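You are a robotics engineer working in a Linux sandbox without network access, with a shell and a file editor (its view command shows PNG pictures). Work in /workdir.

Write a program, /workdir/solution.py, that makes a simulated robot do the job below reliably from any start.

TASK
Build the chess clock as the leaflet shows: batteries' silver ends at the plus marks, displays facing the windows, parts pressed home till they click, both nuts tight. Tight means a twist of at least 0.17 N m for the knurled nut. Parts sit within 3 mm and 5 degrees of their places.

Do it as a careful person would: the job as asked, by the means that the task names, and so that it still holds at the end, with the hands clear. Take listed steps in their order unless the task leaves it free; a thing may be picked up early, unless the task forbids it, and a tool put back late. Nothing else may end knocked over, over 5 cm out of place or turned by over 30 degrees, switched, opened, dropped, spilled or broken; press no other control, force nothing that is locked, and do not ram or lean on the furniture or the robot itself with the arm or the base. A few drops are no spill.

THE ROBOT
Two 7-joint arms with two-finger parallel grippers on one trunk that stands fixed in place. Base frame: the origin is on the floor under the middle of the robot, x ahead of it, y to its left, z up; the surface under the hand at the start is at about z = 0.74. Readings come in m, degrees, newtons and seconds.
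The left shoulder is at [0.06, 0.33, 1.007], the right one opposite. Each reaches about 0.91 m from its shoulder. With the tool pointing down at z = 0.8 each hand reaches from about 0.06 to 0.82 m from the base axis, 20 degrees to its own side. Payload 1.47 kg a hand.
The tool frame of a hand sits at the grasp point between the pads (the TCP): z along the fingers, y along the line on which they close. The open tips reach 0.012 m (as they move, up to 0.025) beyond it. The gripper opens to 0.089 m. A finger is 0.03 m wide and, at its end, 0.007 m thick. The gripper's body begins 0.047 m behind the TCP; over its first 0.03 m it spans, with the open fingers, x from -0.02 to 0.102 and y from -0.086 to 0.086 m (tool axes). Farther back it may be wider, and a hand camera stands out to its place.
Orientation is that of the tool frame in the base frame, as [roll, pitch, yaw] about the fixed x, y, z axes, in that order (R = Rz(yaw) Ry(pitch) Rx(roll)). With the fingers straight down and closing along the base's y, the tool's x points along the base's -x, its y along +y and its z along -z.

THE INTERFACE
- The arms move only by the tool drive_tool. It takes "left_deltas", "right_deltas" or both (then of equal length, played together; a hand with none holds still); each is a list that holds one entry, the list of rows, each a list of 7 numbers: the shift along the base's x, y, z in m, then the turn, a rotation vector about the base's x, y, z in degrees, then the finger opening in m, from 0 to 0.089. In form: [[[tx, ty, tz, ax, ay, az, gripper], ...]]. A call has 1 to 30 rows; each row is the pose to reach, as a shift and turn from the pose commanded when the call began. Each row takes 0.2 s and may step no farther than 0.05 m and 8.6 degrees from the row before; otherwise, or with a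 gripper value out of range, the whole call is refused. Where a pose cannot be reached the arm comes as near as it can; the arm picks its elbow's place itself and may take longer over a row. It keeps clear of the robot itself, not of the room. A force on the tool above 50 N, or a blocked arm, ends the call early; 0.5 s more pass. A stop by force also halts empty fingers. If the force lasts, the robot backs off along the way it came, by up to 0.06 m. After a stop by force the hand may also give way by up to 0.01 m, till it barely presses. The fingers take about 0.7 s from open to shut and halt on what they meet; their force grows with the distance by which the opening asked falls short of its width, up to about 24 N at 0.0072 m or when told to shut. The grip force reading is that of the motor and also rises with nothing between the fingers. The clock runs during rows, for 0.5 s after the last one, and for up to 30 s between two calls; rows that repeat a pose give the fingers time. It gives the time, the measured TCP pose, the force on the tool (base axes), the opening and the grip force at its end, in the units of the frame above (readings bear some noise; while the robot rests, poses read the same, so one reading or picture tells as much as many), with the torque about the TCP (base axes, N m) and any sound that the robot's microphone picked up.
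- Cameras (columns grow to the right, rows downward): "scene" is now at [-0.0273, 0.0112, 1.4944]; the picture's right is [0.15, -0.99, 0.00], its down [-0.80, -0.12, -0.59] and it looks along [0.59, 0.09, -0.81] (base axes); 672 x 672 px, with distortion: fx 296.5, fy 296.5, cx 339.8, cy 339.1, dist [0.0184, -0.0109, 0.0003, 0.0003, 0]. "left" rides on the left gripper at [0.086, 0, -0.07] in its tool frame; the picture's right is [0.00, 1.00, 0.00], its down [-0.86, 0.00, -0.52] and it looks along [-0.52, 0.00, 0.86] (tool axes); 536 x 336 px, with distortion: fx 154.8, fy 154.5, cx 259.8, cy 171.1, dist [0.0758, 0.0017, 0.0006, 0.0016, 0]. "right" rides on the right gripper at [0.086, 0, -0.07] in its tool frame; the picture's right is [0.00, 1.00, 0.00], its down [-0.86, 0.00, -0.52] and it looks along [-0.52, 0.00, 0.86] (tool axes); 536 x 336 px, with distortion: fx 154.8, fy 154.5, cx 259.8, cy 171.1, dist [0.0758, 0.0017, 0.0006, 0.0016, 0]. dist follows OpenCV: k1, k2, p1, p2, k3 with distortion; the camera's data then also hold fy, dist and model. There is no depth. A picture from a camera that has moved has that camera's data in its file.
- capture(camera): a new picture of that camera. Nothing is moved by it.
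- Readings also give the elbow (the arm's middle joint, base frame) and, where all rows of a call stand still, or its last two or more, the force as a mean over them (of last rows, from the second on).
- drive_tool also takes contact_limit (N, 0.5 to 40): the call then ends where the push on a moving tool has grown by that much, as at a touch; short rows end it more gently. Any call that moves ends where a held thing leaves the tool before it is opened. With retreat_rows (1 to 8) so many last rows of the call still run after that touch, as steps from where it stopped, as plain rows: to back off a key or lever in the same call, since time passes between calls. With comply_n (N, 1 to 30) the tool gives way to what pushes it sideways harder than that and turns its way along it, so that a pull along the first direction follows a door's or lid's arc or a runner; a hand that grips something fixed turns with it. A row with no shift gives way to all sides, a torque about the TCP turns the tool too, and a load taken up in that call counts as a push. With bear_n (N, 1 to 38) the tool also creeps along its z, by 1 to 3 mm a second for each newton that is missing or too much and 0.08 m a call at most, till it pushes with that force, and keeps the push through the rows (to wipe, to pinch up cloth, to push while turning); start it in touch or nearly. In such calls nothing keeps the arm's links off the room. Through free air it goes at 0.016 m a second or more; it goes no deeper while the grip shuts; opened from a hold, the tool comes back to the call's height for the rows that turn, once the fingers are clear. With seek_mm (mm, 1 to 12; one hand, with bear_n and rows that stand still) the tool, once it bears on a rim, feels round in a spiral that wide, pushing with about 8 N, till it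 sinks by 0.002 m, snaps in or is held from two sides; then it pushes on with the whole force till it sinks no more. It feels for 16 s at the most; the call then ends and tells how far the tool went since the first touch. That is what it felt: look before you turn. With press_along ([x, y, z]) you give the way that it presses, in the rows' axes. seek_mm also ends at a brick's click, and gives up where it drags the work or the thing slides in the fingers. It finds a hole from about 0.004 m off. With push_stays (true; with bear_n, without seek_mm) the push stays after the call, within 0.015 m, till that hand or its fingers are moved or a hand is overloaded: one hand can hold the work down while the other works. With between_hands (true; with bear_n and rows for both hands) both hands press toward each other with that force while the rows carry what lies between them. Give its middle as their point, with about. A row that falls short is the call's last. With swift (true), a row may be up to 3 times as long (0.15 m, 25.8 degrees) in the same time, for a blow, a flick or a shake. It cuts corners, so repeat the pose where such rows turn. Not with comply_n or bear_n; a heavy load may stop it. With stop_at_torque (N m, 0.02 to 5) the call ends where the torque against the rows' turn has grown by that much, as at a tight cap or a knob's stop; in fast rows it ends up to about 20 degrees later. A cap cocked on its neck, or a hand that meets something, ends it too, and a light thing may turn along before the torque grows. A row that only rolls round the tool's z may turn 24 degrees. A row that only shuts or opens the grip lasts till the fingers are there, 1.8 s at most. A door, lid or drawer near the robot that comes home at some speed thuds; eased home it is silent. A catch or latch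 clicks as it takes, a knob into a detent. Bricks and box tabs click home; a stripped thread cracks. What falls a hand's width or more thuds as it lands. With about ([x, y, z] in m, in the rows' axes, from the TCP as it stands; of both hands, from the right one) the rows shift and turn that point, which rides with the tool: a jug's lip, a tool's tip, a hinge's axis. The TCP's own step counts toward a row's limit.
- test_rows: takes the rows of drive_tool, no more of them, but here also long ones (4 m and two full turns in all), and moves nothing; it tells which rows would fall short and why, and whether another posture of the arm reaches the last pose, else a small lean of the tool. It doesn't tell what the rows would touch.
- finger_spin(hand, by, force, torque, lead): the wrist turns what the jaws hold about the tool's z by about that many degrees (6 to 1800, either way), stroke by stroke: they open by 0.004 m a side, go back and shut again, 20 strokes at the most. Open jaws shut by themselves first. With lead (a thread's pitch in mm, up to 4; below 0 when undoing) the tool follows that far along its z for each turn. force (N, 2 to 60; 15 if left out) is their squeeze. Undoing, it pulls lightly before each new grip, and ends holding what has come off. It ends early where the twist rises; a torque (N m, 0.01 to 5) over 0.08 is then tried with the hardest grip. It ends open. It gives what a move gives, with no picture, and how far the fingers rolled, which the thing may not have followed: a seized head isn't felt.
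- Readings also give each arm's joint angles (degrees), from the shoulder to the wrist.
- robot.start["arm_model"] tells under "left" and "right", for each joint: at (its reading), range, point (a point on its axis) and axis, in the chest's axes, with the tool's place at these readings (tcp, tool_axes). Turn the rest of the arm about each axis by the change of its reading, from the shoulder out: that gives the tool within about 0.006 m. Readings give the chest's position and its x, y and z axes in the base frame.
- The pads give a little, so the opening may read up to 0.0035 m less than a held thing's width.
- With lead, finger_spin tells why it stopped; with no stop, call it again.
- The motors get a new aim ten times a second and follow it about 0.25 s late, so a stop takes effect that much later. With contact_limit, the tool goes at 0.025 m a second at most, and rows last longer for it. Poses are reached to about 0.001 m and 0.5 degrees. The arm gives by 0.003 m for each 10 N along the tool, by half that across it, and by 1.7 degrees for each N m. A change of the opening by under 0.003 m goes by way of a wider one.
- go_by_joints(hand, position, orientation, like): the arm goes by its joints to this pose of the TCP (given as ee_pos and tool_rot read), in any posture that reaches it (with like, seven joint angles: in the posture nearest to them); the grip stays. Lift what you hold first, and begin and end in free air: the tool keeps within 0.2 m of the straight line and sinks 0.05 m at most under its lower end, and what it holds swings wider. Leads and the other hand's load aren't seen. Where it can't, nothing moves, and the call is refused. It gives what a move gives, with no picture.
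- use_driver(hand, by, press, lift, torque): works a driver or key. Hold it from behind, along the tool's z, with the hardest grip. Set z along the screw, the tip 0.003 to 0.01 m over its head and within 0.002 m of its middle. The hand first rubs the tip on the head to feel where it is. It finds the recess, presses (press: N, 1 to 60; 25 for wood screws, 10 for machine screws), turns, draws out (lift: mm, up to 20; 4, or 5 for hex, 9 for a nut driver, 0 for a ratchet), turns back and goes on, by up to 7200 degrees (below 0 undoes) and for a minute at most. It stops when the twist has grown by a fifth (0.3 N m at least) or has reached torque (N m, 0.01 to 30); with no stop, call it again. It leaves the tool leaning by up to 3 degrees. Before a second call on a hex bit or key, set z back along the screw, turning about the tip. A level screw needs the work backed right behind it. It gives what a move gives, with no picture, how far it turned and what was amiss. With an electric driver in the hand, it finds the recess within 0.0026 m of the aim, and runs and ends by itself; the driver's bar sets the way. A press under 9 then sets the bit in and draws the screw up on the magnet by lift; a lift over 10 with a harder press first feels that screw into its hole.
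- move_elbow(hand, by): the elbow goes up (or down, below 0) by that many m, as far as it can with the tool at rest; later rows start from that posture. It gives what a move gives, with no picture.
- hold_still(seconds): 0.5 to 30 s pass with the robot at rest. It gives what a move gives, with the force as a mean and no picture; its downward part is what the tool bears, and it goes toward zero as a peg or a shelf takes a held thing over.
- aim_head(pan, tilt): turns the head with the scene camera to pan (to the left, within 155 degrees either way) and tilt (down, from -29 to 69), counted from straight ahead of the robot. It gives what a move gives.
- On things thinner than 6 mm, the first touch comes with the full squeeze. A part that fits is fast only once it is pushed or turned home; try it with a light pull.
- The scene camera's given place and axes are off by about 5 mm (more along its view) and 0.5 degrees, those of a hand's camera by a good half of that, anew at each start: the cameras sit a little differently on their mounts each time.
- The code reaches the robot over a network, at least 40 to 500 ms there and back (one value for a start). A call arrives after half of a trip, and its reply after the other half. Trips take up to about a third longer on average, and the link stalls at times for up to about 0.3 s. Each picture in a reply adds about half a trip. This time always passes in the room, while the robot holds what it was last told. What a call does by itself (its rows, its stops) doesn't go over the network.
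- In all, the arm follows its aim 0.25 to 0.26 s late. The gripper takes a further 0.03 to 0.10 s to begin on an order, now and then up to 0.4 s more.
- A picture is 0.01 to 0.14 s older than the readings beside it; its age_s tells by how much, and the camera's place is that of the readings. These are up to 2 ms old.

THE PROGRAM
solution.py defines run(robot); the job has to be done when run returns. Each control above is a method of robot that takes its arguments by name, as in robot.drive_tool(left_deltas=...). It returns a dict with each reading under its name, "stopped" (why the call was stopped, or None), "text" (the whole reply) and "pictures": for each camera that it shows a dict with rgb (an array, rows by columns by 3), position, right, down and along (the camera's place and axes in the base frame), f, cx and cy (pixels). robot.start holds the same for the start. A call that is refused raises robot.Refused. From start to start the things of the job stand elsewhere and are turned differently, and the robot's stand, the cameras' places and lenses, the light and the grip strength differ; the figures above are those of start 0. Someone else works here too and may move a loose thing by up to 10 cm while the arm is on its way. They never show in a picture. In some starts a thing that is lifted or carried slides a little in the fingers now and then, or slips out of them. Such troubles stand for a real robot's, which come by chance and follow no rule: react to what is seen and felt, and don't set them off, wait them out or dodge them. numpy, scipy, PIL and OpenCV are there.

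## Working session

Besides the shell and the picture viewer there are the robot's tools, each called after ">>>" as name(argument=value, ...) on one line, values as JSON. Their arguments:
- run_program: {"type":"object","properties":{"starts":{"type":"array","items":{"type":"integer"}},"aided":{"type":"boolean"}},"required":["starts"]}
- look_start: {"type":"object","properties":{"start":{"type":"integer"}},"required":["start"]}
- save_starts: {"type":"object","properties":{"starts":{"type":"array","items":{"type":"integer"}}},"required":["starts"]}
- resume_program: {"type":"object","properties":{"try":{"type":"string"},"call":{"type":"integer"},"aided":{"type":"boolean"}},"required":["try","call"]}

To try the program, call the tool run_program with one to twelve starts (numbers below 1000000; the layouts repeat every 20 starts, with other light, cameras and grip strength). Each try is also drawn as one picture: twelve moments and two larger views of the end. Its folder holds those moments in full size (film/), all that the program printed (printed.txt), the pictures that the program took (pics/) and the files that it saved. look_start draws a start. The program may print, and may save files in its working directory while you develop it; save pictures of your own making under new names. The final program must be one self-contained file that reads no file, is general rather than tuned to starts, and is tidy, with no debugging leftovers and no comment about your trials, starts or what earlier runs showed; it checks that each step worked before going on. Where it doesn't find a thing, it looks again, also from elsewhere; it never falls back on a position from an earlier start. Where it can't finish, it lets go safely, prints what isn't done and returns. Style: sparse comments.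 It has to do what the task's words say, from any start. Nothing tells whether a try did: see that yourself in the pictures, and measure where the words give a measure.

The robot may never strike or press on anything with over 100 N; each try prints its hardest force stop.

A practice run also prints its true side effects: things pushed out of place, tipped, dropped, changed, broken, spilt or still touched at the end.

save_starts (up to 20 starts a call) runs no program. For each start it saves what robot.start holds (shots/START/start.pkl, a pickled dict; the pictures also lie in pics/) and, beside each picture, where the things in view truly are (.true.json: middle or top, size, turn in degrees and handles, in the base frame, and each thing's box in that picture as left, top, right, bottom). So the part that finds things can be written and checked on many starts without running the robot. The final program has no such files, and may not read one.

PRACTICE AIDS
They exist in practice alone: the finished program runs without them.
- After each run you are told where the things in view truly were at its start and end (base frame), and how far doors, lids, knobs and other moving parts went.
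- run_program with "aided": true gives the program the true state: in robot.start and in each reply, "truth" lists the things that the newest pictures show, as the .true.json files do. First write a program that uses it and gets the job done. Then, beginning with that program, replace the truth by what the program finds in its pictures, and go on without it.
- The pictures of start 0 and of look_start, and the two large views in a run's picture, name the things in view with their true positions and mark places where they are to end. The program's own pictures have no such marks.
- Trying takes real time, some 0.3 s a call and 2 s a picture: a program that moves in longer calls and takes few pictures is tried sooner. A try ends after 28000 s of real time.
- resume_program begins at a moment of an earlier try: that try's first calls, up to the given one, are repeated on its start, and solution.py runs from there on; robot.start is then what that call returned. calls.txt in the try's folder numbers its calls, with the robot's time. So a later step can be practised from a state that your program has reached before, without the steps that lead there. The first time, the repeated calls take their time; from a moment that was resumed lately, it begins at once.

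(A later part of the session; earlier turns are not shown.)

>>> run_program(starts=[4,1,5,16,8,3,2,9,12,13,19,7], aided=true)

```text
start 4: the program ran to its end; ended at 455 s after 112 calls; force stops 0; side effects: none; picture: runs/014_start4/film.png
truly, at the start (base frame, m): window panel middle [0.603, 0.34, 0.769], turned -128.0 degrees; long panel middle [0.642, 0.309, 0.769], turned -128.0 degrees; short panel middle [0.595, 0.412, 0.769], turned -128.0 degrees; short panel middle [0.531, 0.33, 0.769], turned -128.0 degrees; top panel middle [0.549, -0.284, 0.749], turned -176.0 degrees; timer module middle [0.453, 0.194, 0.747], turned -83.0 degrees; buzzer middle [0.485, -0.033, 0.748], turned 95.0 degrees; battery middle [0.38, 0.569, 0.747], turned 25.0 degrees; display module middle [0.391, 0.309, 0.762], turned -89.0 degrees; battery middle [0.328, 0.275, 0.747], turned -51.0 degrees; display module middle [0.392, 0.223, 0.762], turned -89.0 degrees; knurled nut middle [0.376, -0.043, 0.746], turned -54.0 degrees; knurled nut middle [0.477, -0.074, 0.746], turned 57.0 degrees; large button middle [0.617, -0.08, 0.748], turned 128.0 degrees; large button middle [0.572, -0.134, 0.748], turned -77.0 degrees; small button middle [0.45, 0.123, 0.748], turned 20.0 degrees
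truly, at the end (base frame, m): window panel middle [0.603, 0.34, 0.769], turned -128.0 degrees; long panel middle [0.642, 0.309, 0.769], turned -128.0 degrees; short panel middle [0.595, 0.412, 0.769], turned -128.0 degrees; short panel middle [0.531, 0.33, 0.769], turned -128.0 degrees; top panel middle [0.535, 0.102, 0.809], turned -92.0 degrees; timer module middle [0.453, 0.194, 0.747], turned -83.0 degrees; buzzer middle [0.485, -0.033, 0.748], turned 95.0 degrees; battery middle [0.38, 0.569, 0.747], turned 25.0 degrees; display module middle [0.391, 0.309, 0.762], turned -89.0 degrees; battery middle [0.328, 0.275, 0.747], turned -51.0 degrees; display module middle [0.392, 0.223, 0.762], turned -89.0 degrees; knurled nut middle [0.577, 0.188, 0.811], turned -71.0 degrees; knurled nut middle [0.477, -0.074, 0.746], turned 57.0 degrees; large button middle [0.617, -0.08, 0.748], turned 128.0 degrees; large button middle [0.572, -0.134, 0.748], turned -77.0 degrees; small button middle [0.45, 0.123, 0.748], turned 20.0 degrees
[109] track board 0.85 421 0.19 0.42 0.00 0.00 0.00 -0.04
[109] DONE nut clicks 0 board 535.04 102.33 739.84 0.00 0.00 -1.62 true-est [-0.5 -0.2 -0.3]

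start 1: the program ran to its end; ended at 665 s after 305 calls; force stops 1, the hardest at 50 N; side effects: clk display1 on the floor; picture: runs/014_start1/film.png
truly, at the start (base frame, m): window panel middle [0.514, 0.148, 0.769], turned -95.0 degrees; long panel middle [0.563, 0.144, 0.769], turned -95.0 degrees; short panel middle [0.469, 0.205, 0.769], turned -95.0 degrees; short panel middle [0.459, 0.101, 0.769], turned -95.0 degrees; top panel middle [0.55, -0.535, 0.749], turned 76.0 degrees; timer module middle [0.4, -0.155, 0.747], turned -158.0 degrees; buzzer middle [0.362, -0.545, 0.748], turned -42.0 degrees; battery middle [0.318, 0.002, 0.747], turned 11.0 degrees; display module middle [0.363, 0.159, 0.762], turned -97.0 degrees; battery middle [0.398, 0.241, 0.747], turned -35.0 degrees; display module middle [0.352, 0.074, 0.762], turned -97.0 degrees; knurled nut middle [0.447, -0.316, 0.746], turned 159.0 degrees; knurled nut middle [0.403, -0.425, 0.746], turned -64.0 degrees; large button middle [0.41, -0.257, 0.748], turned -70.0 degrees; large button middle [0.328, -0.197, 0.748], turned 125.0 degrees; small button middle [0.593, -0.223, 0.748], turned 136.0 degrees
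truly, at the end (base frame, m): window panel middle [0.447, 0.368, 0.742], turned 19.0 degrees; long panel middle [0.563, 0.144, 0.769], turned -95.0 degrees; short panel middle [0.469, 0.205, 0.769], turned -95.0 degrees; short panel middle [0.351, 0.398, 0.742], turned 8.0 degrees; top panel middle [0.55, -0.535, 0.749], turned 76.0 degrees; timer module middle [0.336, -0.099, 0.747], turned -177.0 degrees; buzzer middle [0.371, -0.078, 0.748], turned 38.0 degrees; battery middle [0.318, 0.002, 0.747], turned 11.0 degrees; display module middle [0.633, 0.01, 0.743], turned -28.0 degrees; battery middle [0.398, 0.241, 0.747], turned -35.0 degrees; knurled nut middle [0.326, -0.285, 0.746], turned 167.0 degrees; knurled nut middle [0.691, -0.049, 0.747], turned 112.0 degrees; large button middle [0.292, -0.227, 0.748], turned 81.0 degrees; large button middle [0.32, -0.134, 0.748], turned 54.0 degrees; small button middle [0.301, -0.083, 0.748], turned 106.0 degrees; small button middle [0.317, -0.075, 0.748], turned -15.0 degrees
   [303] drive_ l {} F[0.9, 0.5, 0.4] w0.0398 stops so far: 1, the hardest at 50 N
   [304] drive_ l {} F[0.2, -0.5, -0.2] w0.0398 stops so far: 1, the hardest at 50 N

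start 5: the program ran to its end; ended at 659 s after 338 calls; force stops 1, the hardest at 50 N; side effects: none; picture: runs/014_start5/film.png
truly, at the start (base frame, m): window panel middle [0.659, 0.201, 0.769], turned -81.0 degrees; long panel middle [0.709, 0.208, 0.769], turned -81.0 degrees; short panel middle [0.602, 0.245, 0.769], turned -81.0 degrees; short panel middle [0.618, 0.142, 0.769], turned -81.0 degrees; top panel middle [0.687, -0.358, 0.749], turned 11.0 degrees; timer module middle [0.483, -0.109, 0.747], turned 10.0 degrees; buzzer middle [0.54, -0.158, 0.748], turned -34.0 degrees; battery middle [0.548, 0.216, 0.747], turned 85.0 degrees; display module middle [0.462, 0.127, 0.762], turned -102.0 degrees; battery middle [0.713, 0.032, 0.747], turned 46.0 degrees; display module middle [0.444, 0.043, 0.762], turned -102.0 degrees; knurled nut middle [0.533, -0.412, 0.746], turned 3.0 degrees; knurled nut middle [0.593, -0.493, 0.746], turned 5.0 degrees; large button middle [0.638, -0.253, 0.748], turned -179.0 degrees; large button middle [0.446, -0.434, 0.748], turned 155.0 degrees; small button middle [0.483, -0.288, 0.748], turned 11.0 degrees
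truly, at the end (base frame, m): window panel middle [0.561, 0.432, 0.742], turned 9.0 degrees; long panel middle [0.709, 0.208, 0.769], turned -81.0 degrees; short panel middle [0.602, 0.245, 0.769], turned -81.0 degrees; short panel middle [0.492, 0.381, 0.765], turned 6.0 degrees; top panel middle [0.687, -0.358, 0.749], turned 11.0 degrees; timer module middle [0.552, 0.071, 0.747], turned 44.0 degrees; buzzer middle [0.446, -0.134, 0.748], turned -32.0 degrees; battery middle [0.548, 0.216, 0.747], turned 85.0 degrees; display module middle [0.538, 0.137, 0.743], turned -137.0 degrees; battery middle [0.512, 0.038, 0.747], turned -31.0 degrees; display module middle [0.531, -0.078, 0.743], turned -40.0 degrees; knurled nut middle [0.512, -0.015, 0.752], turned 36.0 degrees; knurled nut middle [0.461, -0.049, 0.746], turned 65.0 degrees; large button middle [0.476, -0.204, 0.748], turned -166.0 degrees; large button middle [0.579, 0.07, 0.755], turned -131.0 degrees; small button middle [0.453, -0.153, 0.748], turned 34.0 degrees
[337] TROUBLE window panel the left hand did not arrive: stopped in row 3 (left hand): the held thing left the tool; the commanded pose is now the measured one
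   [338] drive_ l {} F[0.1, -0.3, 0.0] w0.0399 stops so far: 1, the hardest at 50 N

start 16: the program ran to its end; ended at 629 s after 294 calls; force stops 0; side effects: clk key on the floor; clk front is still touched; picture: runs/014_start16/film.png
truly, at the start (base frame, m): window panel middle [0.613, 0.314, 0.769], turned -108.0 degrees; long panel middle [0.661, 0.299, 0.769], turned -108.0 degrees; short panel middle [0.581, 0.379, 0.769], turned -108.0 degrees; short panel middle [0.55, 0.28, 0.769], turned -108.0 degrees; top panel middle [0.638, -0.184, 0.749], turned -112.0 degrees; timer module middle [0.707, 0.11, 0.747], turned -151.0 degrees; buzzer middle [0.53, -0.455, 0.748], turned 172.0 degrees; battery middle [0.383, 0.231, 0.747], turned -87.0 degrees; display module middle [0.453, 0.222, 0.762], turned -72.0 degrees; battery middle [0.441, 0.462, 0.747], turned -12.0 degrees; display module middle [0.479, 0.14, 0.762], turned -72.0 degrees; knurled nut middle [0.373, -0.251, 0.746], turned 1.0 degrees; knurled nut middle [0.439, -0.148, 0.746], turned -12.0 degrees; large button middle [0.448, -0.29, 0.748], turned -134.0 degrees; large button middle [0.518, -0.113, 0.748], turned -124.0 degrees; small button middle [0.511, -0.061, 0.748], turned -28.0 degrees
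truly, at the end (base frame, m): window panel middle [0.556, -0.045, 0.87], turned 176.0 degrees; long panel middle [0.661, 0.299, 0.769], turned -108.0 degrees; short panel middle [0.581, 0.379, 0.769], turned -108.0 degrees; short panel middle [0.485, 0.059, 0.765], turned 146.0 degrees; top panel middle [0.638, -0.184, 0.749], turned -112.0 degrees; timer module middle [0.416, -0.015, 0.751], turned -50.0 degrees; buzzer middle [0.424, 0.043, 0.748], turned -119.0 degrees; battery middle [0.383, 0.231, 0.747], turned -87.0 degrees; display module middle [0.47, -0.098, 0.743], turned -19.0 degrees; battery middle [0.417, -0.034, 0.747], turned 11.0 degrees; display module middle [0.444, 0.004, 0.75], turned 91.0 degrees; knurled nut middle [0.373, -0.251, 0.746], turned 1.0 degrees; knurled nut middle [0.421, 0.076, 0.752], turned 2.0 degrees; large button middle [0.474, 0.003, 0.748], turned -97.0 degrees; large button middle [0.498, -0.194, 0.748], turned 53.0 degrees; small button middle [-0.353, 0.523, 0.008], turned -170.0 degrees
   [294] drive_ l {} F[-0.6, 0.5, -0.8] w0.0038 left hand out of reach, approached as far as the arm can: row 15 (row 15: joint 1 at its end (1 is at the shoulder); short by 0.031 m and 6.0 degrees)
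[294] TROUBLE window panel the left hand did not arrive: out of reach

start 8: the program ran to its end; ended at 481 s after 210 calls; force stops 0; side effects: none; picture: runs/014_start8/film.png
truly, at the start (base frame, m): window panel middle [0.585, 0.204, 0.769], turned -74.0 degrees; long panel middle [0.633, 0.218, 0.769], turned -74.0 degrees; short panel middle [0.523, 0.241, 0.769], turned -74.0 degrees; short panel middle [0.551, 0.141, 0.769], turned -74.0 degrees; top panel middle [0.582, -0.334, 0.749], turned -92.0 degrees; timer module middle [0.69, -0.303, 0.747], turned -48.0 degrees; buzzer middle [0.387, -0.407, 0.748], turned 78.0 degrees; battery middle [0.45, 0.385, 0.747], turned 109.0 degrees; display module middle [0.342, 0.139, 0.762], turned -81.0 degrees; battery middle [0.453, 0.077, 0.747], turned -123.0 degrees; display module middle [0.356, 0.054, 0.762], turned -81.0 degrees; knurled nut middle [0.477, -0.334, 0.746], turned -44.0 degrees; knurled nut middle [0.469, -0.425, 0.746], turned -121.0 degrees; large button middle [0.401, -0.308, 0.748], turned 91.0 degrees; large button middle [0.593, -0.521, 0.748], turned -8.0 degrees; small button middle [0.685, -0.168, 0.748], turned 123.0 degrees
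truly, at the end (base frame, m): window panel middle [0.585, 0.204, 0.769], turned -74.0 degrees; long panel middle [0.573, -0.052, 0.775], turned -90.0 degrees; short panel middle [0.523, 0.24, 0.769], turned -74.0 degrees; short panel middle [0.551, 0.14, 0.769], turned -74.0 degrees; top panel middle [0.582, -0.334, 0.749], turned -92.0 degrees; timer module middle [0.533, -0.065, 0.759], turned 90.0 degrees; buzzer middle [0.533, -0.027, 0.761], turned -180.0 degrees; battery middle [0.561, -0.093, 0.759], turned -90.0 degrees; display module middle [0.503, -0.094, 0.771], turned -90.0 degrees; battery middle [0.561, -0.009, 0.759], turned -90.0 degrees; display module middle [0.503, -0.007, 0.771], turned -90.0 degrees; knurled nut middle [0.477, -0.334, 0.746], turned -44.0 degrees; knurled nut middle [0.469, -0.425, 0.746], turned -121.0 degrees; large button middle [0.401, -0.308, 0.748], turned 91.0 degrees; large button middle [0.593, -0.521, 0.748], turned -8.0 degrees; small button middle [0.685, -0.168, 0.748], turned 123.0 degrees
<run_path>.Trouble: the left hand did not arrive: stopped in row 3 (left hand): the held thing left the tool; the commanded pose is now the measured one

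start 3: the program ran to its end; ended at 1196 s after 446 calls; force stops 0; side effects: none; picture: runs/014_start3/film.png
truly, at the start (base frame, m): window panel middle [0.576, 0.32, 0.769], turned -72.0 degrees; long panel middle [0.623, 0.336, 0.769], turned -72.0 degrees; short panel middle [0.512, 0.353, 0.769], turned -72.0 degrees; short panel middle [0.545, 0.255, 0.769], turned -72.0 degrees; top panel middle [0.566, -0.152, 0.749], turned -173.0 degrees; timer module middle [0.449, -0.002, 0.747], turned 129.0 degrees; buzzer middle [0.372, -0.416, 0.748], turned -46.0 degrees; battery middle [0.355, 0.474, 0.747], turned -32.0 degrees; display module middle [0.356, 0.276, 0.762], turned -95.0 degrees; battery middle [0.439, 0.159, 0.747], turned 164.0 degrees; display module middle [0.349, 0.191, 0.762], turned -95.0 degrees; knurled nut middle [0.39, -0.276, 0.746], turned -179.0 degrees; knurled nut middle [0.38, -0.113, 0.746], turned 152.0 degrees; large button middle [0.395, 0.007, 0.748], turned -20.0 degrees; large button middle [0.449, -0.344, 0.748], turned 81.0 degrees; small button middle [0.378, -0.321, 0.748], turned -140.0 degrees
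truly, at the end (base frame, m): window panel middle [0.495, 0.052, 0.775], turned -90.0 degrees; long panel middle [0.573, 0.05, 0.775], turned -90.0 degrees; short panel middle [0.534, -0.035, 0.775], turned 0.0 degrees; top panel middle [0.535, 0.051, 0.809], turned -90.0 degrees; display module middle [0.504, 0.007, 0.771], turned -91.0 degrees; display module middle [0.504, 0.095, 0.771], turned -91.0 degrees; knurled nut middle [0.573, -0.036, 0.811], turned -167.0 degrees; knurled nut middle [0.575, 0.138, 0.811], turned 115.0 degrees; large button middle [0.534, 0.103, 0.815], turned -36.0 degrees; large button middle [0.534, -0.001, 0.815], turned 140.0 degrees; small button middle [0.504, 0.051, 0.815], turned -147.0 degrees; small button middle [0.564, 0.051, 0.815], turned -50.0 degrees; battery holder middle [0.385, 0.4, 0.743], turned -90.0 degrees; display holder middle [0.353, 0.233, 0.744], turned -95.0 degrees; panel rack middle [0.577, 0.32, 0.748], turned -72.0 degrees
[443] track board 0.95 1251 0.60 1.24 0.00 0.00 0.00 -0.42
[443] DONE red button clicks 1 board 534.27 50.94 739.78 0.00 0.00 -0.46 true-est [-0.3 -0.2  0.7]

start 2: the program ran to its end; ended at 714 s after 333 calls; force stops 0; side effects: clk front is still touched; picture: runs/014_start2/film.png
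truly, at the start (base frame, m): window panel middle [0.721, 0.281, 0.769], turned -76.0 degrees; long panel middle [0.77, 0.293, 0.769], turned -76.0 degrees; short panel middle [0.66, 0.32, 0.769], turned -76.0 degrees; short panel middle [0.685, 0.219, 0.769], turned -76.0 degrees; top panel middle [0.802, -0.186, 0.749], turned -4.0 degrees; timer module middle [0.707, -0.086, 0.747], turned 14.0 degrees; buzzer middle [0.73, 0.047, 0.748], turned 133.0 degrees; battery middle [0.498, 0.302, 0.747], turned 160.0 degrees; display module middle [0.469, 0.197, 0.762], turned -83.0 degrees; battery middle [0.513, 0.024, 0.747], turned 118.0 degrees; display module middle [0.479, 0.111, 0.762], turned -83.0 degrees; knurled nut middle [0.457, -0.287, 0.746], turned -121.0 degrees; knurled nut middle [0.476, -0.358, 0.746], turned -117.0 degrees; large button middle [0.519, -0.109, 0.748], turned 136.0 degrees; large button middle [0.43, -0.111, 0.748], turned -63.0 degrees; small button middle [0.533, -0.43, 0.748], turned 29.0 degrees
truly, at the end (base frame, m): window panel middle [0.293, 0.565, 0.968], turned 45.0 degrees; long panel middle [0.675, 0.047, 0.775], turned -91.0 degrees; short panel middle [0.66, 0.32, 0.769], turned -76.0 degrees; short panel middle [0.685, 0.219, 0.769], turned -76.0 degrees; top panel middle [0.802, -0.186, 0.749], turned -4.0 degrees; timer module middle [0.635, 0.034, 0.76], turned -91.0 degrees; buzzer middle [0.636, 0.072, 0.761], turned 86.0 degrees; battery middle [0.664, 0.09, 0.759], turned -91.0 degrees; display module middle [0.605, 0.005, 0.771], turned -91.0 degrees; battery middle [0.663, 0.006, 0.761], turned -92.0 degrees; display module middle [0.607, 0.093, 0.771], turned -91.0 degrees; knurled nut middle [0.457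, -0.287, 0.746], turned -121.0 degrees; knurled nut middle [0.476, -0.358, 0.746], turned -117.0 degrees; large button middle [0.519, -0.109, 0.748], turned 136.0 degrees; large button middle [0.43, -0.111, 0.748], turned -63.0 degrees; small button middle [0.533, -0.43, 0.748], turned 29.0 degrees
TROUBLE window panel: it sticks
NOT DONE window panel

start 9: the program ran to its end; ended at 756 s after 340 calls; force stops 0; side effects: clk front is still touched; picture: runs/014_start9/film.png
truly, at the start (base frame, m): window panel middle [0.65, 0.265, 0.769], turned -102.0 degrees; long panel middle [0.699, 0.254, 0.769], turned -102.0 degrees; short panel middle [0.613, 0.327, 0.769], turned -102.0 degrees; short panel middle [0.59, 0.225, 0.769], turned -102.0 degrees; top panel middle [0.792, -0.205, 0.749], turned 67.0 degrees; timer module middle [0.609, -0.126, 0.747], turned 16.0 degrees; buzzer middle [0.541, -0.012, 0.748], turned -20.0 degrees; battery middle [0.451, 0.059, 0.747], turned 137.0 degrees; display module middle [0.531, 0.282, 0.762], turned -90.0 degrees; battery middle [0.539, 0.471, 0.747], turned -19.0 degrees; display module middle [0.531, 0.196, 0.762], turned -90.0 degrees; knurled nut middle [0.442, -0.216, 0.746], turned 74.0 degrees; knurled nut middle [0.582, -0.303, 0.746], turned -7.0 degrees; large button middle [0.775, 0.102, 0.748], turned 62.0 degrees; large button middle [0.827, -0.032, 0.748], turned -13.0 degrees; small button middle [0.607, -0.185, 0.748], turned 41.0 degrees
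truly, at the end (base frame, m): window panel middle [0.293, 0.562, 0.97], turned -135.0 degrees; long panel middle [0.676, 0.05, 0.775], turned 91.0 degrees; short panel middle [0.613, 0.327, 0.769], turned -102.0 degrees; short panel middle [0.59, 0.225, 0.769], turned -102.0 degrees; top panel middle [0.792, -0.205, 0.749], turned 67.0 degrees; timer module middle [0.637, 0.036, 0.759], turned 91.0 degrees; buzzer middle [0.636, 0.073, 0.761], turned -88.0 degrees; battery middle [0.665, 0.008, 0.76], turned -90.0 degrees; display module middle [0.607, 0.005, 0.772], turned -89.0 degrees; battery middle [0.664, 0.092, 0.759], turned -89.0 degrees; display module middle [0.606, 0.093, 0.771], turned -89.0 degrees; knurled nut middle [0.442, -0.216, 0.746], turned 74.0 degrees; knurled nut middle [0.582, -0.303, 0.746], turned -7.0 degrees; large button middle [0.775, 0.102, 0.748], turned 62.0 degrees; large button middle [0.827, -0.032, 0.748], turned -13.0 degrees; small button middle [0.607, -0.185, 0.748], turned 41.0 degrees
TROUBLE window panel: it sticks
NOT DONE window panel

start 12: the program ran to its end; ended at 314 s after 115 calls; force stops 0; side effects: clk cell1 is still touched; picture: runs/014_start12/film.png
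truly, at the start (base frame, m): window panel middle [0.751, 0.28, 0.769], turned -85.0 degrees; long panel middle [0.8, 0.284, 0.769], turned -85.0 degrees; short panel middle [0.696, 0.328, 0.769], turned -85.0 degrees; short panel middle [0.705, 0.224, 0.769], turned -85.0 degrees; top panel middle [0.696, -0.398, 0.749], turned -88.0 degrees; timer module middle [0.754, -0.048, 0.747], turned -83.0 degrees; buzzer middle [0.508, -0.3, 0.748], turned 31.0 degrees; battery middle [0.469, 0.262, 0.747], turned -177.0 degrees; display module middle [0.529, 0.194, 0.762], turned -82.0 degrees; battery middle [0.591, 0.355, 0.747], turned 145.0 degrees; display module middle [0.541, 0.109, 0.762], turned -82.0 degrees; knurled nut middle [0.49, -0.357, 0.746], turned 30.0 degrees; knurled nut middle [0.54, -0.357, 0.746], turned -82.0 degrees; large button middle [0.558, -0.522, 0.748], turned -106.0 degrees; large button middle [0.509, -0.004, 0.748], turned -39.0 degrees; small button middle [0.543, -0.101, 0.748], turned 42.0 degrees
truly, at the end (base frame, m): window panel middle [0.751, 0.28, 0.769], turned -85.0 degrees; long panel middle [0.8, 0.284, 0.769], turned -85.0 degrees; short panel middle [0.696, 0.328, 0.769], turned -85.0 degrees; short panel middle [0.705, 0.224, 0.769], turned -85.0 degrees; top panel middle [0.696, -0.398, 0.749], turned -88.0 degrees; timer module middle [0.636, -0.014, 0.759], turned 91.0 degrees; buzzer middle [0.636, 0.024, 0.761], turned 179.0 degrees; battery middle [0.469, 0.262, 0.747], turned -177.0 degrees; display module middle [0.529, 0.194, 0.762], turned -82.0 degrees; battery middle [0.656, 0.07, 0.866], turned -101.0 degrees; display module middle [0.541, 0.109, 0.762], turned -82.0 degrees; knurled nut middle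 [0.49, -0.357, 0.746], turned 30.0 degrees; knurled nut middle [0.54, -0.357, 0.746], turned -82.0 degrees; large button middle [0.558, -0.522, 0.748], turned -106.0 degrees; large button middle [0.509, -0.004, 0.748], turned -39.0 degrees; small button middle [0.543, -0.101, 0.748], turned 42.0 degrees
<run_path>.Trouble: the left hand did not arrive: out of reach

start 13: the program ran to its end; ended at 1393 s after 551 calls; force stops 0; side effects: none; picture: runs/014_start13/film.png
truly, at the start (base frame, m): window panel middle [0.732, 0.313, 0.769], turned -101.0 degrees; long panel middle [0.781, 0.304, 0.769], turned -101.0 degrees; short panel middle [0.692, 0.374, 0.769], turned -101.0 degrees; short panel middle [0.673, 0.272, 0.769], turned -101.0 degrees; top panel middle [0.777, -0.11, 0.749], turned -96.0 degrees; timer module middle [0.536, -0.36, 0.747], turned 107.0 degrees; buzzer middle [0.477, 0.037, 0.748], turned -126.0 degrees; battery middle [0.574, 0.401, 0.747], turned 45.0 degrees; display module middle [0.497, 0.197, 0.762], turned -101.0 degrees; battery middle [0.452, 0.309, 0.747], turned -100.0 degrees; display module middle [0.48, 0.113, 0.762], turned -101.0 degrees; knurled nut middle [0.478, -0.13, 0.746], turned -101.0 degrees; knurled nut middle [0.605, -0.267, 0.746], turned 27.0 degrees; large button middle [0.466, -0.289, 0.748], turned 172.0 degrees; large button middle [0.528, 0.032, 0.748], turned -30.0 degrees; small button middle [0.48, -0.083, 0.748], turned -46.0 degrees
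truly, at the end (base frame, m): window panel middle [0.596, 0.052, 0.775], turned 90.0 degrees; short panel middle [0.636, -0.035, 0.775], turned -180.0 degrees; short panel middle [0.635, 0.136, 0.775], turned -179.0 degrees; top panel middle [0.636, 0.051, 0.809], turned -89.0 degrees; display module middle [0.606, 0.006, 0.771], turned -90.0 degrees; display module middle [0.616, 0.094, 0.773], turned -92.0 degrees; knurled nut middle [0.675, 0.138, 0.811], turned -111.0 degrees; knurled nut middle [0.676, -0.036, 0.811], turned 63.0 degrees; large button middle [0.635, 0.103, 0.815], turned -158.0 degrees; large button middle [0.636, -0.001, 0.815], turned -49.0 degrees; small button middle [0.605, 0.05, 0.815], turned -74.0 degrees; small button middle [0.665, 0.051, 0.815], turned -33.0 degrees; battery holder middle [0.485, 0.4, 0.743], turned -90.0 degrees
[548] track board 0.92 1250 -0.14 0.18 0.00 0.00 0.00 0.03
[548] DONE red button clicks 1 board 635.44 50.68 740.12 0.00 0.00 0.53 true-est [-0.4 -0.4  0.4]

start 19: the program ran to its end; ended at 773 s after 294 calls; force stops 0; side effects: clk front is still touched; picture: runs/014_start19/film.png
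truly, at the start (base frame, m): window panel middle [0.659, 0.256, 0.769], turned -98.0 degrees; long panel middle [0.709, 0.248, 0.769], turned -98.0 degrees; short panel middle [0.618, 0.314, 0.769], turned -98.0 degrees; short panel middle [0.602, 0.211, 0.769], turned -98.0 degrees; top panel middle [0.671, -0.455, 0.749], turned -160.0 degrees; timer module middle [0.767, -0.3, 0.747], turned -56.0 degrees; buzzer middle [0.501, -0.128, 0.748], turned -55.0 degrees; battery middle [0.571, 0.118, 0.747], turned -150.0 degrees; display module middle [0.493, 0.177, 0.762], turned -101.0 degrees; battery middle [0.772, 0.032, 0.747], turned 179.0 degrees; display module middle [0.476, 0.092, 0.762], turned -101.0 degrees; knurled nut middle [0.477, -0.305, 0.746], turned 39.0 degrees; knurled nut middle [0.523, -0.388, 0.746], turned 95.0 degrees; large button middle [0.594, -0.309, 0.748], turned -133.0 degrees; large button middle [0.684, -0.21, 0.748], turned 43.0 degrees; small button middle [0.515, -0.232, 0.748], turned -151.0 degrees
truly, at the end (base frame, m): window panel middle [0.29, 0.561, 0.968], turned -135.0 degrees; long panel middle [0.672, -0.051, 0.775], turned 90.0 degrees; short panel middle [0.617, 0.314, 0.769], turned -98.0 degrees; short panel middle [0.602, 0.211, 0.769], turned -98.0 degrees; top panel middle [0.671, -0.455, 0.749], turned -160.0 degrees; timer module middle [0.633, -0.064, 0.76], turned 91.0 degrees; buzzer middle [0.632, -0.026, 0.761], turned 3.0 degrees; battery middle [0.66, -0.092, 0.759], turned -90.0 degrees; display module middle [0.603, -0.095, 0.771], turned -90.0 degrees; battery middle [0.66, -0.008, 0.759], turned -89.0 degrees; display module middle [0.602, -0.007, 0.771], turned -90.0 degrees; knurled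 nut middle [0.477, -0.305, 0.746], turned 39.0 degrees; knurled nut middle [0.523, -0.388, 0.746], turned 95.0 degrees; large button middle [0.594, -0.309, 0.748], turned -133.0 degrees; large button middle [0.684, -0.21, 0.748], turned 43.0 degrees; small button middle [0.515, -0.232, 0.748], turned -151.0 degrees
TROUBLE window panel: it sticks
NOT DONE window panel

start 7: the program ran to its end; ended at 177 s after 76 calls; force stops 0; side effects: clk buzzer is still touched; picture: runs/014_start7/film.png
truly, at the start (base frame, m): window panel middle [0.567, 0.214, 0.769], turned -92.0 degrees; long panel middle [0.617, 0.212, 0.769], turned -92.0 degrees; short panel middle [0.519, 0.267, 0.769], turned -92.0 degrees; short panel middle [0.515, 0.163, 0.769], turned -92.0 degrees; top panel middle [0.66, -0.273, 0.749], turned 64.0 degrees; timer module middle [0.472, -0.309, 0.747], turned 38.0 degrees; buzzer middle [0.709, -0.048, 0.748], turned 133.0 degrees; battery middle [0.677, 0.139, 0.747], turned 173.0 degrees; display module middle [0.432, 0.132, 0.762], turned -95.0 degrees; battery middle [0.741, 0.048, 0.747], turned -22.0 degrees; display module middle [0.425, 0.046, 0.762], turned -95.0 degrees; knurled nut middle [0.502, -0.413, 0.746], turned 119.0 degrees; knurled nut middle [0.413, -0.418, 0.746], turned 98.0 degrees; large button middle [0.663, 0.072, 0.748], turned 100.0 degrees; large button middle [0.724, -0.126, 0.748], turned -51.0 degrees; small button middle [0.47, -0.122, 0.748], turned 18.0 degrees
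truly, at the end (base frame, m): window panel middle [0.567, 0.214, 0.769], turned -92.0 degrees; long panel middle [0.617, 0.212, 0.769], turned -92.0 degrees; short panel middle [0.519, 0.267, 0.769], turned -92.0 degrees; short panel middle [0.515, 0.163, 0.769], turned -92.0 degrees; top panel middle [0.66, -0.273, 0.749], turned 64.0 degrees; timer module middle [0.472, -0.309, 0.747], turned 38.0 degrees; buzzer middle [0.652, 0.018, 0.904], turned 134.0 degrees; battery middle [0.677, 0.139, 0.747], turned 173.0 degrees; display module middle [0.432, 0.132, 0.762], turned -95.0 degrees; battery middle [0.741, 0.048, 0.747], turned -22.0 degrees; display module middle [0.425, 0.046, 0.762], turned -95.0 degrees; knurled nut middle [0.502, -0.413, 0.746], turned 119.0 degrees; knurled nut middle [0.413, -0.418, 0.746], turned 98.0 degrees; large button middle [0.663, 0.072, 0.748], turned 100.0 degrees; large button middle [0.724, -0.126, 0.748], turned -51.0 degrees; small button middle [0.47, -0.122, 0.748], turned 18.0 degrees
<run_path>.Trouble: the left hand did not arrive: out of reach
```

```bash
cd /workdir && mkdir -p keep/014 && cp -r runs/014_* keep/014/ && du -sh keep && df -h . | tail -1 && for s in 4 8 3 2 9 12 13 19 7; do echo "== $s"; grep "TROUBLE\|LOST\|TORQUE\|relay" keep/014/014_start$s/log.txt | cut -c1-160; done
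```

```text
813M	keep
/dev/vda        252G  3.8G   78G   5% /
== 4
[98] TORQUE 0.24 -68.0 -91.0
[100] TORQUE 0.3 -70.0 -92.0
[102] TORQUE 0.38 -71.0 -92.0
[104] TORQUE 0.5 -71.0 -92.0
[106] TORQUE 0.7 -71.0 -92.0
== 8
TROUBLE window panel: it has left the fingers
[198] LOST window panel [0.5858 0.2038 0.7884]
== 3
TROUBLE short panel: it did not enter
TROUBLE short panel: it did not enter
== 2
TROUBLE battery: it is not between the fingers
TROUBLE battery: it is not where it was
TROUBLE battery: it did not click home
TROUBLE window panel: it sticks
TROUBLE window panel: it sticks
TROUBLE window panel: it sticks
TROUBLE window panel: it sticks
TROUBLE window panel: it sticks
== 9
TROUBLE battery: it did not click home
TROUBLE window panel: it sticks
TROUBLE window panel: it sticks
TROUBLE window panel: it sticks
TROUBLE window panel: it sticks
TROUBLE window panel: it sticks
== 12
TROUBLE battery: the left hand did not arrive: out of reach
== 13
TROUBLE display: it has left the fingers
[179] LOST display [0.6043 0.0945 0.8508]
TROUBLE window panel: it sticks
TROUBLE window panel: it sticks
TROUBLE window panel: it sticks
TROUBLE top panel: it did not enter
== 19
TROUBLE window panel: it sticks
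TROUBLE window panel: it sticks
TROUBLE window panel: it sticks
TROUBLE window panel: it sticks
TROUBLE window panel: it sticks
== 7
TROUBLE buzzer: it is not between the fingers
TROUBLE buzzer: it is not where it was
TROUBLE buzzer: the left hand did not arrive: out of reach
TROUBLE buzzer: the left hand did not arrive: out of reach
TROUBLE buzzer: the left hand did not arrive: out of reach
```

```bash
cd /workdir && sed -n '/PLAN nut/,$p' keep/014/014_start4/log.txt | cut -c1-230 | grep -v "settled" | head -50
```

```text
[69] PLAN nut 1.48 ('left', 0.041, array([  0.38,  -0.04,   0.77, 184.64,   0.  ,   0.  ]), '0.00 0.00 29.39 -0.00 -180.00 -0.00')
[74] track nut 0.97 223 -0.34 -0.69 0.00 0.00 0.00 0.00
   [75] drive_ l {'contact_limit': 6} F[-1.0, -0.3, 0.6] w0.0415 
   [76] drive_ l {'contact_limit': 6} F[0.6, -0.5, 0.3] w0.0415 
   [77] drive_ l {'contact_limit': 6} F[0.0, 0.5, -0.5] w0.0415 
[78]   between 0.64 222 -0.03 0.18 0.00 0.00 0.00 0.00
[79] gripped nut 0.0246 [-0.123  -0.2601  0.6705] [-0.6, 0.5, -0.4]
[81] hold nut 0.96 190 [-0.5 -0.5 -0.2] [ 0.    0.09 -0.  ] true-est [0.5 0.4 0. ]
[83] track board 0.86 654 0.07 -0.04 0.00 0.00 0.00 0.00
[83] hold nut 0.94 164 [-0.4 -0.2  0.7] [ 0.    0.09 -0.  ] true-est [ 0.7  0.  -0.9]
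   [84] drive_ l {'contact_limit': 6} F[-0.2, -1.2, -0.5] w0.0246 
[84] hover 0.26 -0.28 11.44 -0.00 0.18 -0.00
   [85] drive_ l {'contact_limit': 2.5} F[0.1, 0.4, -0.7] w0.0246 stopped in row 5 (left hand): the force on the tool changed by as much as was asked; the commanded pose now lies on the row's line, as far along as the tool got
[85] touch -0.03 0.02 10.34 -0.00 0.18 -0.10
   [86] drive_ l {'bear_n': 2.5} F[-0.9, 0.1, 1.6] w0.0244 
[86] wiggle -0.10 -0.11 5.14 0.10 0.08 -0.00
   [87] finger l {'hand': 'left', 'by': 900, 'lead': 1.0, 'torque': 0.24} F[-0.1, -0.4, -0.1] w0.0373 fingers rolled: 900.0 | strokes: 7
[88] track board 0.77 861 0.46 -0.22 0.00 0.00 0.00 -0.10
[88]    nut 900.0 true-est [-0.9 -0.3  0.2]
   [89] drive_ l {'contact_limit': 6} F[-0.3, 0.6, -0.1] w0.0373 
   [90] drive_ l {'contact_limit': 6} F[0.5, -0.2, 0.2] w0.0373 
   [91] finger l {'hand': 'left', 'by': 900, 'lead': 1.0, 'torque': 0.24} F[-0.2, -0.7, -1.2] w0.0373 fingers rolled: 900.0 | strokes: 6
[92] track board 0.75 603 -0.60 0.56 -0.00 0.00 0.00 0.32
[92]    nut 1800.0 true-est [-0.8 -0.1 -0.3]
   [93] drive_ l {'contact_limit': 6} F[0.7, -0.5, 0.6] w0.0373 
   [94] drive_ l {'contact_limit': 6} F[0.3, 0.1, -0.4] w0.0373 
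   [95] finger l {'hand': 'left', 'by': 900, 'lead': 1.0, 'torque': 0.24} F[-0.4, -0.2, 0.5] w0.0353 fingers rolled: 354.0 | strokes: 5
[96] track board 0.74 782 0.26 0.21 -0.00 0.00 0.00 -0.64
[96]    nut 2154.0 true-est [-1.1  0.1 -0.4]
   [97] finger l {'hand': 'left', 'by': 20, 'lead': 1.0, 'torque': 0.24} F[-0.2, 0.3, 0.0] w0.0353 fingers rolled: 2.0 | strokes: 2
[98] track board 0.75 763 -0.07 0.13 0.00 0.00 0.00 -0.03
[98] TORQUE 0.24 -68.0 -91.0
   [99] finger l {'hand': 'left', 'by': 20, 'lead': 1.0, 'torque': 0.3} F[-0.1, 1.6, -0.8] w0.0357 fingers rolled: 2.0 | strokes: 2
[100] track board 0.74 701 -0.80 0.23 0.00 0.00 0.00 -1.06
[100] TORQUE 0.3 -70.0 -92.0
   [101] finger l {'hand': 'left', 'by': 20, 'lead': 1.0, 'torque': 0.38} F[0.1, 0.5, -0.4] w0.0359 fingers rolled: 20.0 | strokes: 1
[102] track board 0.81 542 -0.18 0.31 0.00 0.00 0.00 -0.36
[102] TORQUE 0.38 -71.0 -92.0
   [103] finger l {'hand': 'left', 'by': 20, 'lead': 1.0, 'torque': 0.5} F[-0.8, -0.3, -0.8] w0.0378 fingers rolled: 20.0 | strokes: 1
[104] track board 0.82 449 -0.28 -0.04 0.00 0.00 0.00 0.35
[104] TORQUE 0.5 -71.0 -92.0
   [105] finger l {'hand': 'left', 'by': 20, 'lead': 1.0, 'torque': 0.7} F[0.4, -0.4, 0.2] w0.0361 fingers rolled: 20.0 | strokes: 1
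[106] track board 0.82 450 0.03 -0.05 0.00 0.00 0.00 0.13
[106] TORQUE 0.7 -71.0 -92.0
[109] track board 0.85 421 0.19 0.42 0.00 0.00 0.00 -0.04
[109] DONE nut clicks 0 board 535.04 102.33 739.84 0.00 0.00 -1.62 true-est [-0.5 -0.2 -0.3]
```

```bash
cd /workdir; for s in 19 13; do echo "== $s"; sed -n '/PLAN window/,/DONE window/p' keep/014/014_start$s/log.txt | grep -v "settled\|contact_limit': 6}" | sed 's/the force on the tool changed.*/CONTACT/' | cut -c1-170 | head -24; done; grep -h "PLAN window" keep/014/014_start{2,9,3}/log.txt keep/013/*/log.txt | cut -c1-200
```

```text
== 19
[191] PLAN window panel 4.14 ('left', 0.02, array([  0.66,   0.28,   0.81, 266.33,  -0.  ,   0.  ]), '-24.00 0.00 66.05 -0.00 -180.00 -0.00')
[194] track rack 0.69 481 -3.13 0.04 -0.00 0.00 0.00 0.04
[199]   between 0.57 450 0.25 -0.01 0.00 0.00 0.00 -0.03
[200] gripped window panel 0.0043 [0.1341 0.4301 0.2063] [0.3, -0.1, 0.1]
[202] hold window panel 0.63 70 [-0.   0.5 -0.1] [ 0.   -0.01  0.23] true-est [-3.6 -1.   0.6]
[205] track board 0.73 1320 0.28 0.06 0.00 0.00 0.00 -0.09
[205] hold window panel 0.8 35 [ 0.  -0.8 -0.1] [-0.01  0.   -0.12] true-est [-3. -0. -0.]
[207] hover 0.49 0.10 52.63 0.00 -0.10 -0.20
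   [208] drive_ l {'contact_limit': 2.5} F[-0.5, 0.7, 0.4] w0.0043 
[208] touch 0.29 -0.10 43.93 -0.10 -0.10 0.30
[209] hold window panel 0.87 53 [ 0.  -0.2 -0.5] [-0.    0.01 -0.03] true-est [-4.4  0.6 -0.7]
   [210] drive_ l {'contact_limit': 10} F[0.6, 0.3, 0.8] w0.0043 stopped in row 13 (left hand): CONTACT
[210] push -0.44 -0.31 16.91 -0.10 0.11 0.33
TROUBLE window panel: it sticks
[212] hold window panel 0.83 41 [-0.   0.1  0.1] [ 0.  -0.   0.2] true-est [-7.8  0.8 -8. ]
[219]   shown 0.036 617 2.34 -1.41 -1.10 0.00 -0.08 0.42
[224] track board 0.75 1324 -0.12 0.35 0.00 0.00 0.00 -0.02
[224] hold window panel 0.66 35 [-0.   0.1  0.1] [ 0. -0. -0.] true-est [-8.4 -0.1 -8.7]
[225] hover 0.31 -0.20 51.67 0.00 -0.00 -0.15
   [226] drive_ l {'contact_limit': 2.5} F[0.5, 0.4, 0.2] w0.0043 
[226] touch 0.31 -0.40 43.77 0.00 -0.00 -0.15
[227] hold window panel 0.83 53 [-0.  -0.2  0.3] [-0.   -0.01 -0.05] true-est [-7.9  0.7 -8.6]
   [228] drive_ l {'contact_limit': 10} F[-1.4, -0.1, 1.4] w0.0043 stopped in row 13 (left hand): CONTACT
[228] push 0.63 -1.16 16.63 -0.10 -0.11 0.21
== 13
[237] PLAN window panel 2.95 ('left', 0.02, array([  0.73,   0.29,   0.81, 262.54,  -0.  ,   0.  ]), '24.00 0.00 66.05 -0.00 -180.00 -0.00')
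[240] track rack 0.78 831 -0.47 2.84 0.00 0.00 0.00 0.14
[246]   between 0.67 410 -0.14 0.46 0.00 0.00 0.00 0.01
[247] gripped window panel 0.004 [-0.0588 -0.2179 -0.0722] [-0.2, -0.2, 0.1]
[249] hold window panel 0.79 94 [-0.1  0.4 -0.2] [ 0.   -0.05  0.17] true-est [-0.7 -0.2  0.7]
[252] track board 0.77 1428 0.28 -0.10 0.00 0.00 0.00 -0.04
[252] hold window panel 0.78 64 [-0.  -0.4 -0.1] [-0.   -0.01 -0.06] true-est [-0.2 -0.5  0.4]
[258] hover -0.00 0.49 52.19 -0.10 -0.16 0.13
   [259] drive_ l {'contact_limit': 2.5} F[-0.2, 0.4, -0.1] w0.004 
[259] touch 0.50 0.81 43.59 -0.00 -0.16 0.13
[260] hold window panel 0.78 45 [-0.  -0.1  0.1] [-0.   -0.    0.01] true-est [-0.1 -0.4  0.6]
   [261] drive_ l {'contact_limit': 10} F[0.3, -0.8, 0.4] w0.004 stopped in row 18 (left hand): CONTACT
[261] push 0.62 -0.35 2.57 -0.30 -0.27 0.11
TROUBLE window panel: it sticks
[263] hold window panel 0.94 81 [-0.   0.3  0.2] [ 0.   -0.01  0.06] true-est [-0.5 -0.1  0.1]
[270]   shown 0.692 548 0.01 0.07 0.49 0.01 0.11 0.10
[275] track board 0.8 1388 0.03 0.08 0.00 0.00 0.00 -0.00
[275] hold window panel 0.86 57 [-0.  -0.6  0.1] [-0.   -0.01  0.06] true-est [-0.7  0.2  0.3]
[278] hover 0.43 0.15 52.29 -0.08 0.03 -0.11
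   [279] drive_ l {'contact_limit': 2.5} F[0.9, 0.2, -0.6] w0.004 
[279] touch -0.07 0.45 44.29 -0.08 0.03 -0.11
[280] hold window panel 0.77 47 [-0.   0.3  0.1] [ 0.   -0.01 -0.04] true-est [-0.5 -0.4  0.3]
   [281] drive_ l {'contact_limit': 10} F[-0.1, 0.3, 0.4] w0.004 stopped in row 18 (left hand): CONTACT
[281] push -0.96 0.24 2.44 -0.09 0.02 -0.07
[228] PLAN window panel 4.17 ('left', 0.02, array([  0.73,   0.26,   0.81, 109.88,   0.  ,   0.  ]), '-24.00 0.00 66.05 -0.00 -180.00 -0.00')
[230] PLAN window panel 4.12 ('left', 0.02, array([  0.66,   0.29,   0.81, 261.52,  -0.  ,   0.  ]), '-24.00 0.00 66.05 -0.00 -180.00 -0.00')
[183] PLAN window panel 4.03 ('left', 0.02, array([  0.58,   0.3 ,   0.81, 112.04,   0.  ,   0.  ]), '-24.00 0.00 66.05 -0.00 -180.00 -0.00')
[211] PLAN window panel 4.03 ('left', 0.02, array([  0.58,   0.43,   0.81, 243.17,  -0.  ,   0.  ]), '-24.00 0.00 66.05 -0.00 -180.00 -0.00')
[206] PLAN window panel 3.95 ('left', 0.02, array([  0.5 ,   0.17,   0.81, 128.96,   0.  ,   0.  ]), '-24.00 0.00 66.05 -0.00 -180.00 -0.00')
```

```bash
cd /workdir && for s in 2 9; do echo "== $s"; sed -n '/PLAN window/,/DONE window/p' keep/014/014_start$s/log.txt | grep -v "settled\|contact_limit'" | cut -c1-150 | head -12; done;  sed -n '/PLAN window/,/DONE window/p' keep/014/014_start13/log.txt | grep "push\|DONE"; grep -h "push" keep/013/*/log.txt keep/014/014_start3/log.txt | awk '{print $5}' | tr '\n' ' '; cat ex/shows.py; python3 ex/shows.py keep/014/014_start19 '.*' 194 219 3 500
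```

```text
== 2
[228] PLAN window panel 4.17 ('left', 0.02, array([  0.73,   0.26,   0.81, 109.88,   0.  ,   0.  ]), '-24.00 0.00 66.05 -0.00 -180.00 -0.00')
[230] track rack 0.73 487 0.60 0.23 0.00 0.00 0.00 -0.10
[235]   between 0.7 471 -0.09 -0.02 0.00 0.00 0.00 0.01
[236] gripped window panel 0.0042 [ 0.0793 -0.2261 -0.6193] [-0.3, 0.5, 0.0]
[238] hold window panel 0.89 64 [-0.1  0.2  0.2] [ 0.   -0.01  0.12] true-est [-0.5 -0.1 -0.2]
[240] track board 0.82 1334 0.23 0.41 -0.00 0.00 0.00 -0.03
[240] hold window panel 0.74 39 [-0.   0.  -0.1] [ 0. -0. -0.] true-est [ 0.3  0.  -0.2]
[243] hover -0.26 -0.35 51.95 -0.10 0.18 -0.15
[244] touch 0.40 0.21 44.92 0.30 -0.22 -0.15
[245] hold window panel 1.0 34 [0.  0.2 0. ] [ 0.   -0.01  0.14] true-est [-1.1 -0.4 -1.3]
[246] push 0.07 0.46 16.30 0.40 -0.02 -0.19
TROUBLE window panel: it sticks
== 9
[230] PLAN window panel 4.12 ('left', 0.02, array([  0.66,   0.29,   0.81, 261.52,  -0.  ,   0.  ]), '-24.00 0.00 66.05 -0.00 -180.00 -0.00')
[233] track rack 0.76 772 -3.11 -0.21 0.00 0.00 0.00 -0.03
[240]   between 0.67 568 2.70 0.53 0.00 0.00 0.00 -0.02
[241] gripped window panel 0.004 [-0.5648 -0.062   0.1781] [0.1, 0.3, -0.5]
[243] hold window panel 0.94 147 [-0.   0.1 -0.4] [-0.    0.    0.18] true-est [-3.5  0.3  0.2]
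[246] track board 0.81 1378 0.73 -0.14 -0.00 0.00 0.00 -0.11
[246] hold window panel 0.8 127 [-0.  -0.1 -0.5] [-0.01  0.01 -0.05] true-est [-3.2  0.2  1.2]
[248] hover -0.22 -0.16 51.68 -0.19 -0.08 -0.12
[249] touch -0.38 0.69 44.96 -0.19 -0.28 -0.02
[250] hold window panel 0.9 124 [-0.   0.1  0.3] [ 0.02 -0.    0.09] true-est [-4.9  0.1 -0.2]
[251] push 0.13 0.06 17.04 -0.30 -0.39 -0.11
TROUBLE window panel: it sticks
[261] push 0.62 -0.35 2.57 -0.30 -0.27 0.11
[281] push -0.96 0.24 2.44 -0.09 0.02 -0.07
[300] push -0.00 -0.11 2.65 0.11 -0.01 -0.06
[319] push 0.36 -0.20 1.03 0.08 0.07 0.03
[322] DONE window panel clicks 0 board 634.43 49.77 740.12 0.00 0.00 0.16 true-est [-0.4  1.3 -0.1]
-0.60 0.12 -0.07 -0.61 0.47 -0.50 -1.45 0.11 -0.14 0.12 -0.06 0.30 0.76 0.32 0.34 0.10 """python3 ex/shows.py RUNDIR tagregex from to [cols] [size]: overlays saved by _show"""
import sys,re,pickle;sys.path[:0]=['/workdir']
import tl,cv2,numpy as np
def shows(d,cur=False):
    G={'__name__':'__main__'};exec(tl.src() if cur else open(d+'/solution.py').read(),G);rec=tl.record(d);f=open(d+'/shows.pkl','rb');out=[]
    B=lambda l:[(G['KINDS'][n].shape,T) for n,T in l]
    try:
        while True:
            n,vn,tag,given,mount,rob,b,o=pickle.load(f)
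            v=G['View'](list(rec[vn][2]['pictures'].values())[0],mount,[(G['gripper'](w),T) for w,T in rob]);v.given=given
            out.append((n,tag,v,B(b),B(o),[x[0] for x in b]))
    except EOFError:pass
    return G,out
if __name__=='__main__':
    a=sys.argv;ims=[];S=int(a[6]) if len(a)>6 else 380
    for d in a[1].split(','):
      G,out=shows(d)
      for n,tag,v,b,o,names in out:
        if re.search(a[2],tag+':'+names[0]) and int(a[3])<=n<=int(a[4]):
            sz=max(tl.overlay(G,v,b,o,k=1).shape[:2]);im=tl.overlay(G,v,b,o,k=max(2,min(8,S//sz)))
            if max(im.shape)>S:im=cv2.resize(im,None,fx=S/max(im.shape),fy=S/max(im.shape),interpolation=cv2.INTER_AREA)
            im=im.copy();cv2.putText(im,f'{n} {tag}',(2,14),0,.5,(255,255,0),1);ims.append(im)
    tl.save('a',tl.grid(ims,int(a[5]) if len(a)>5 else 4))
```

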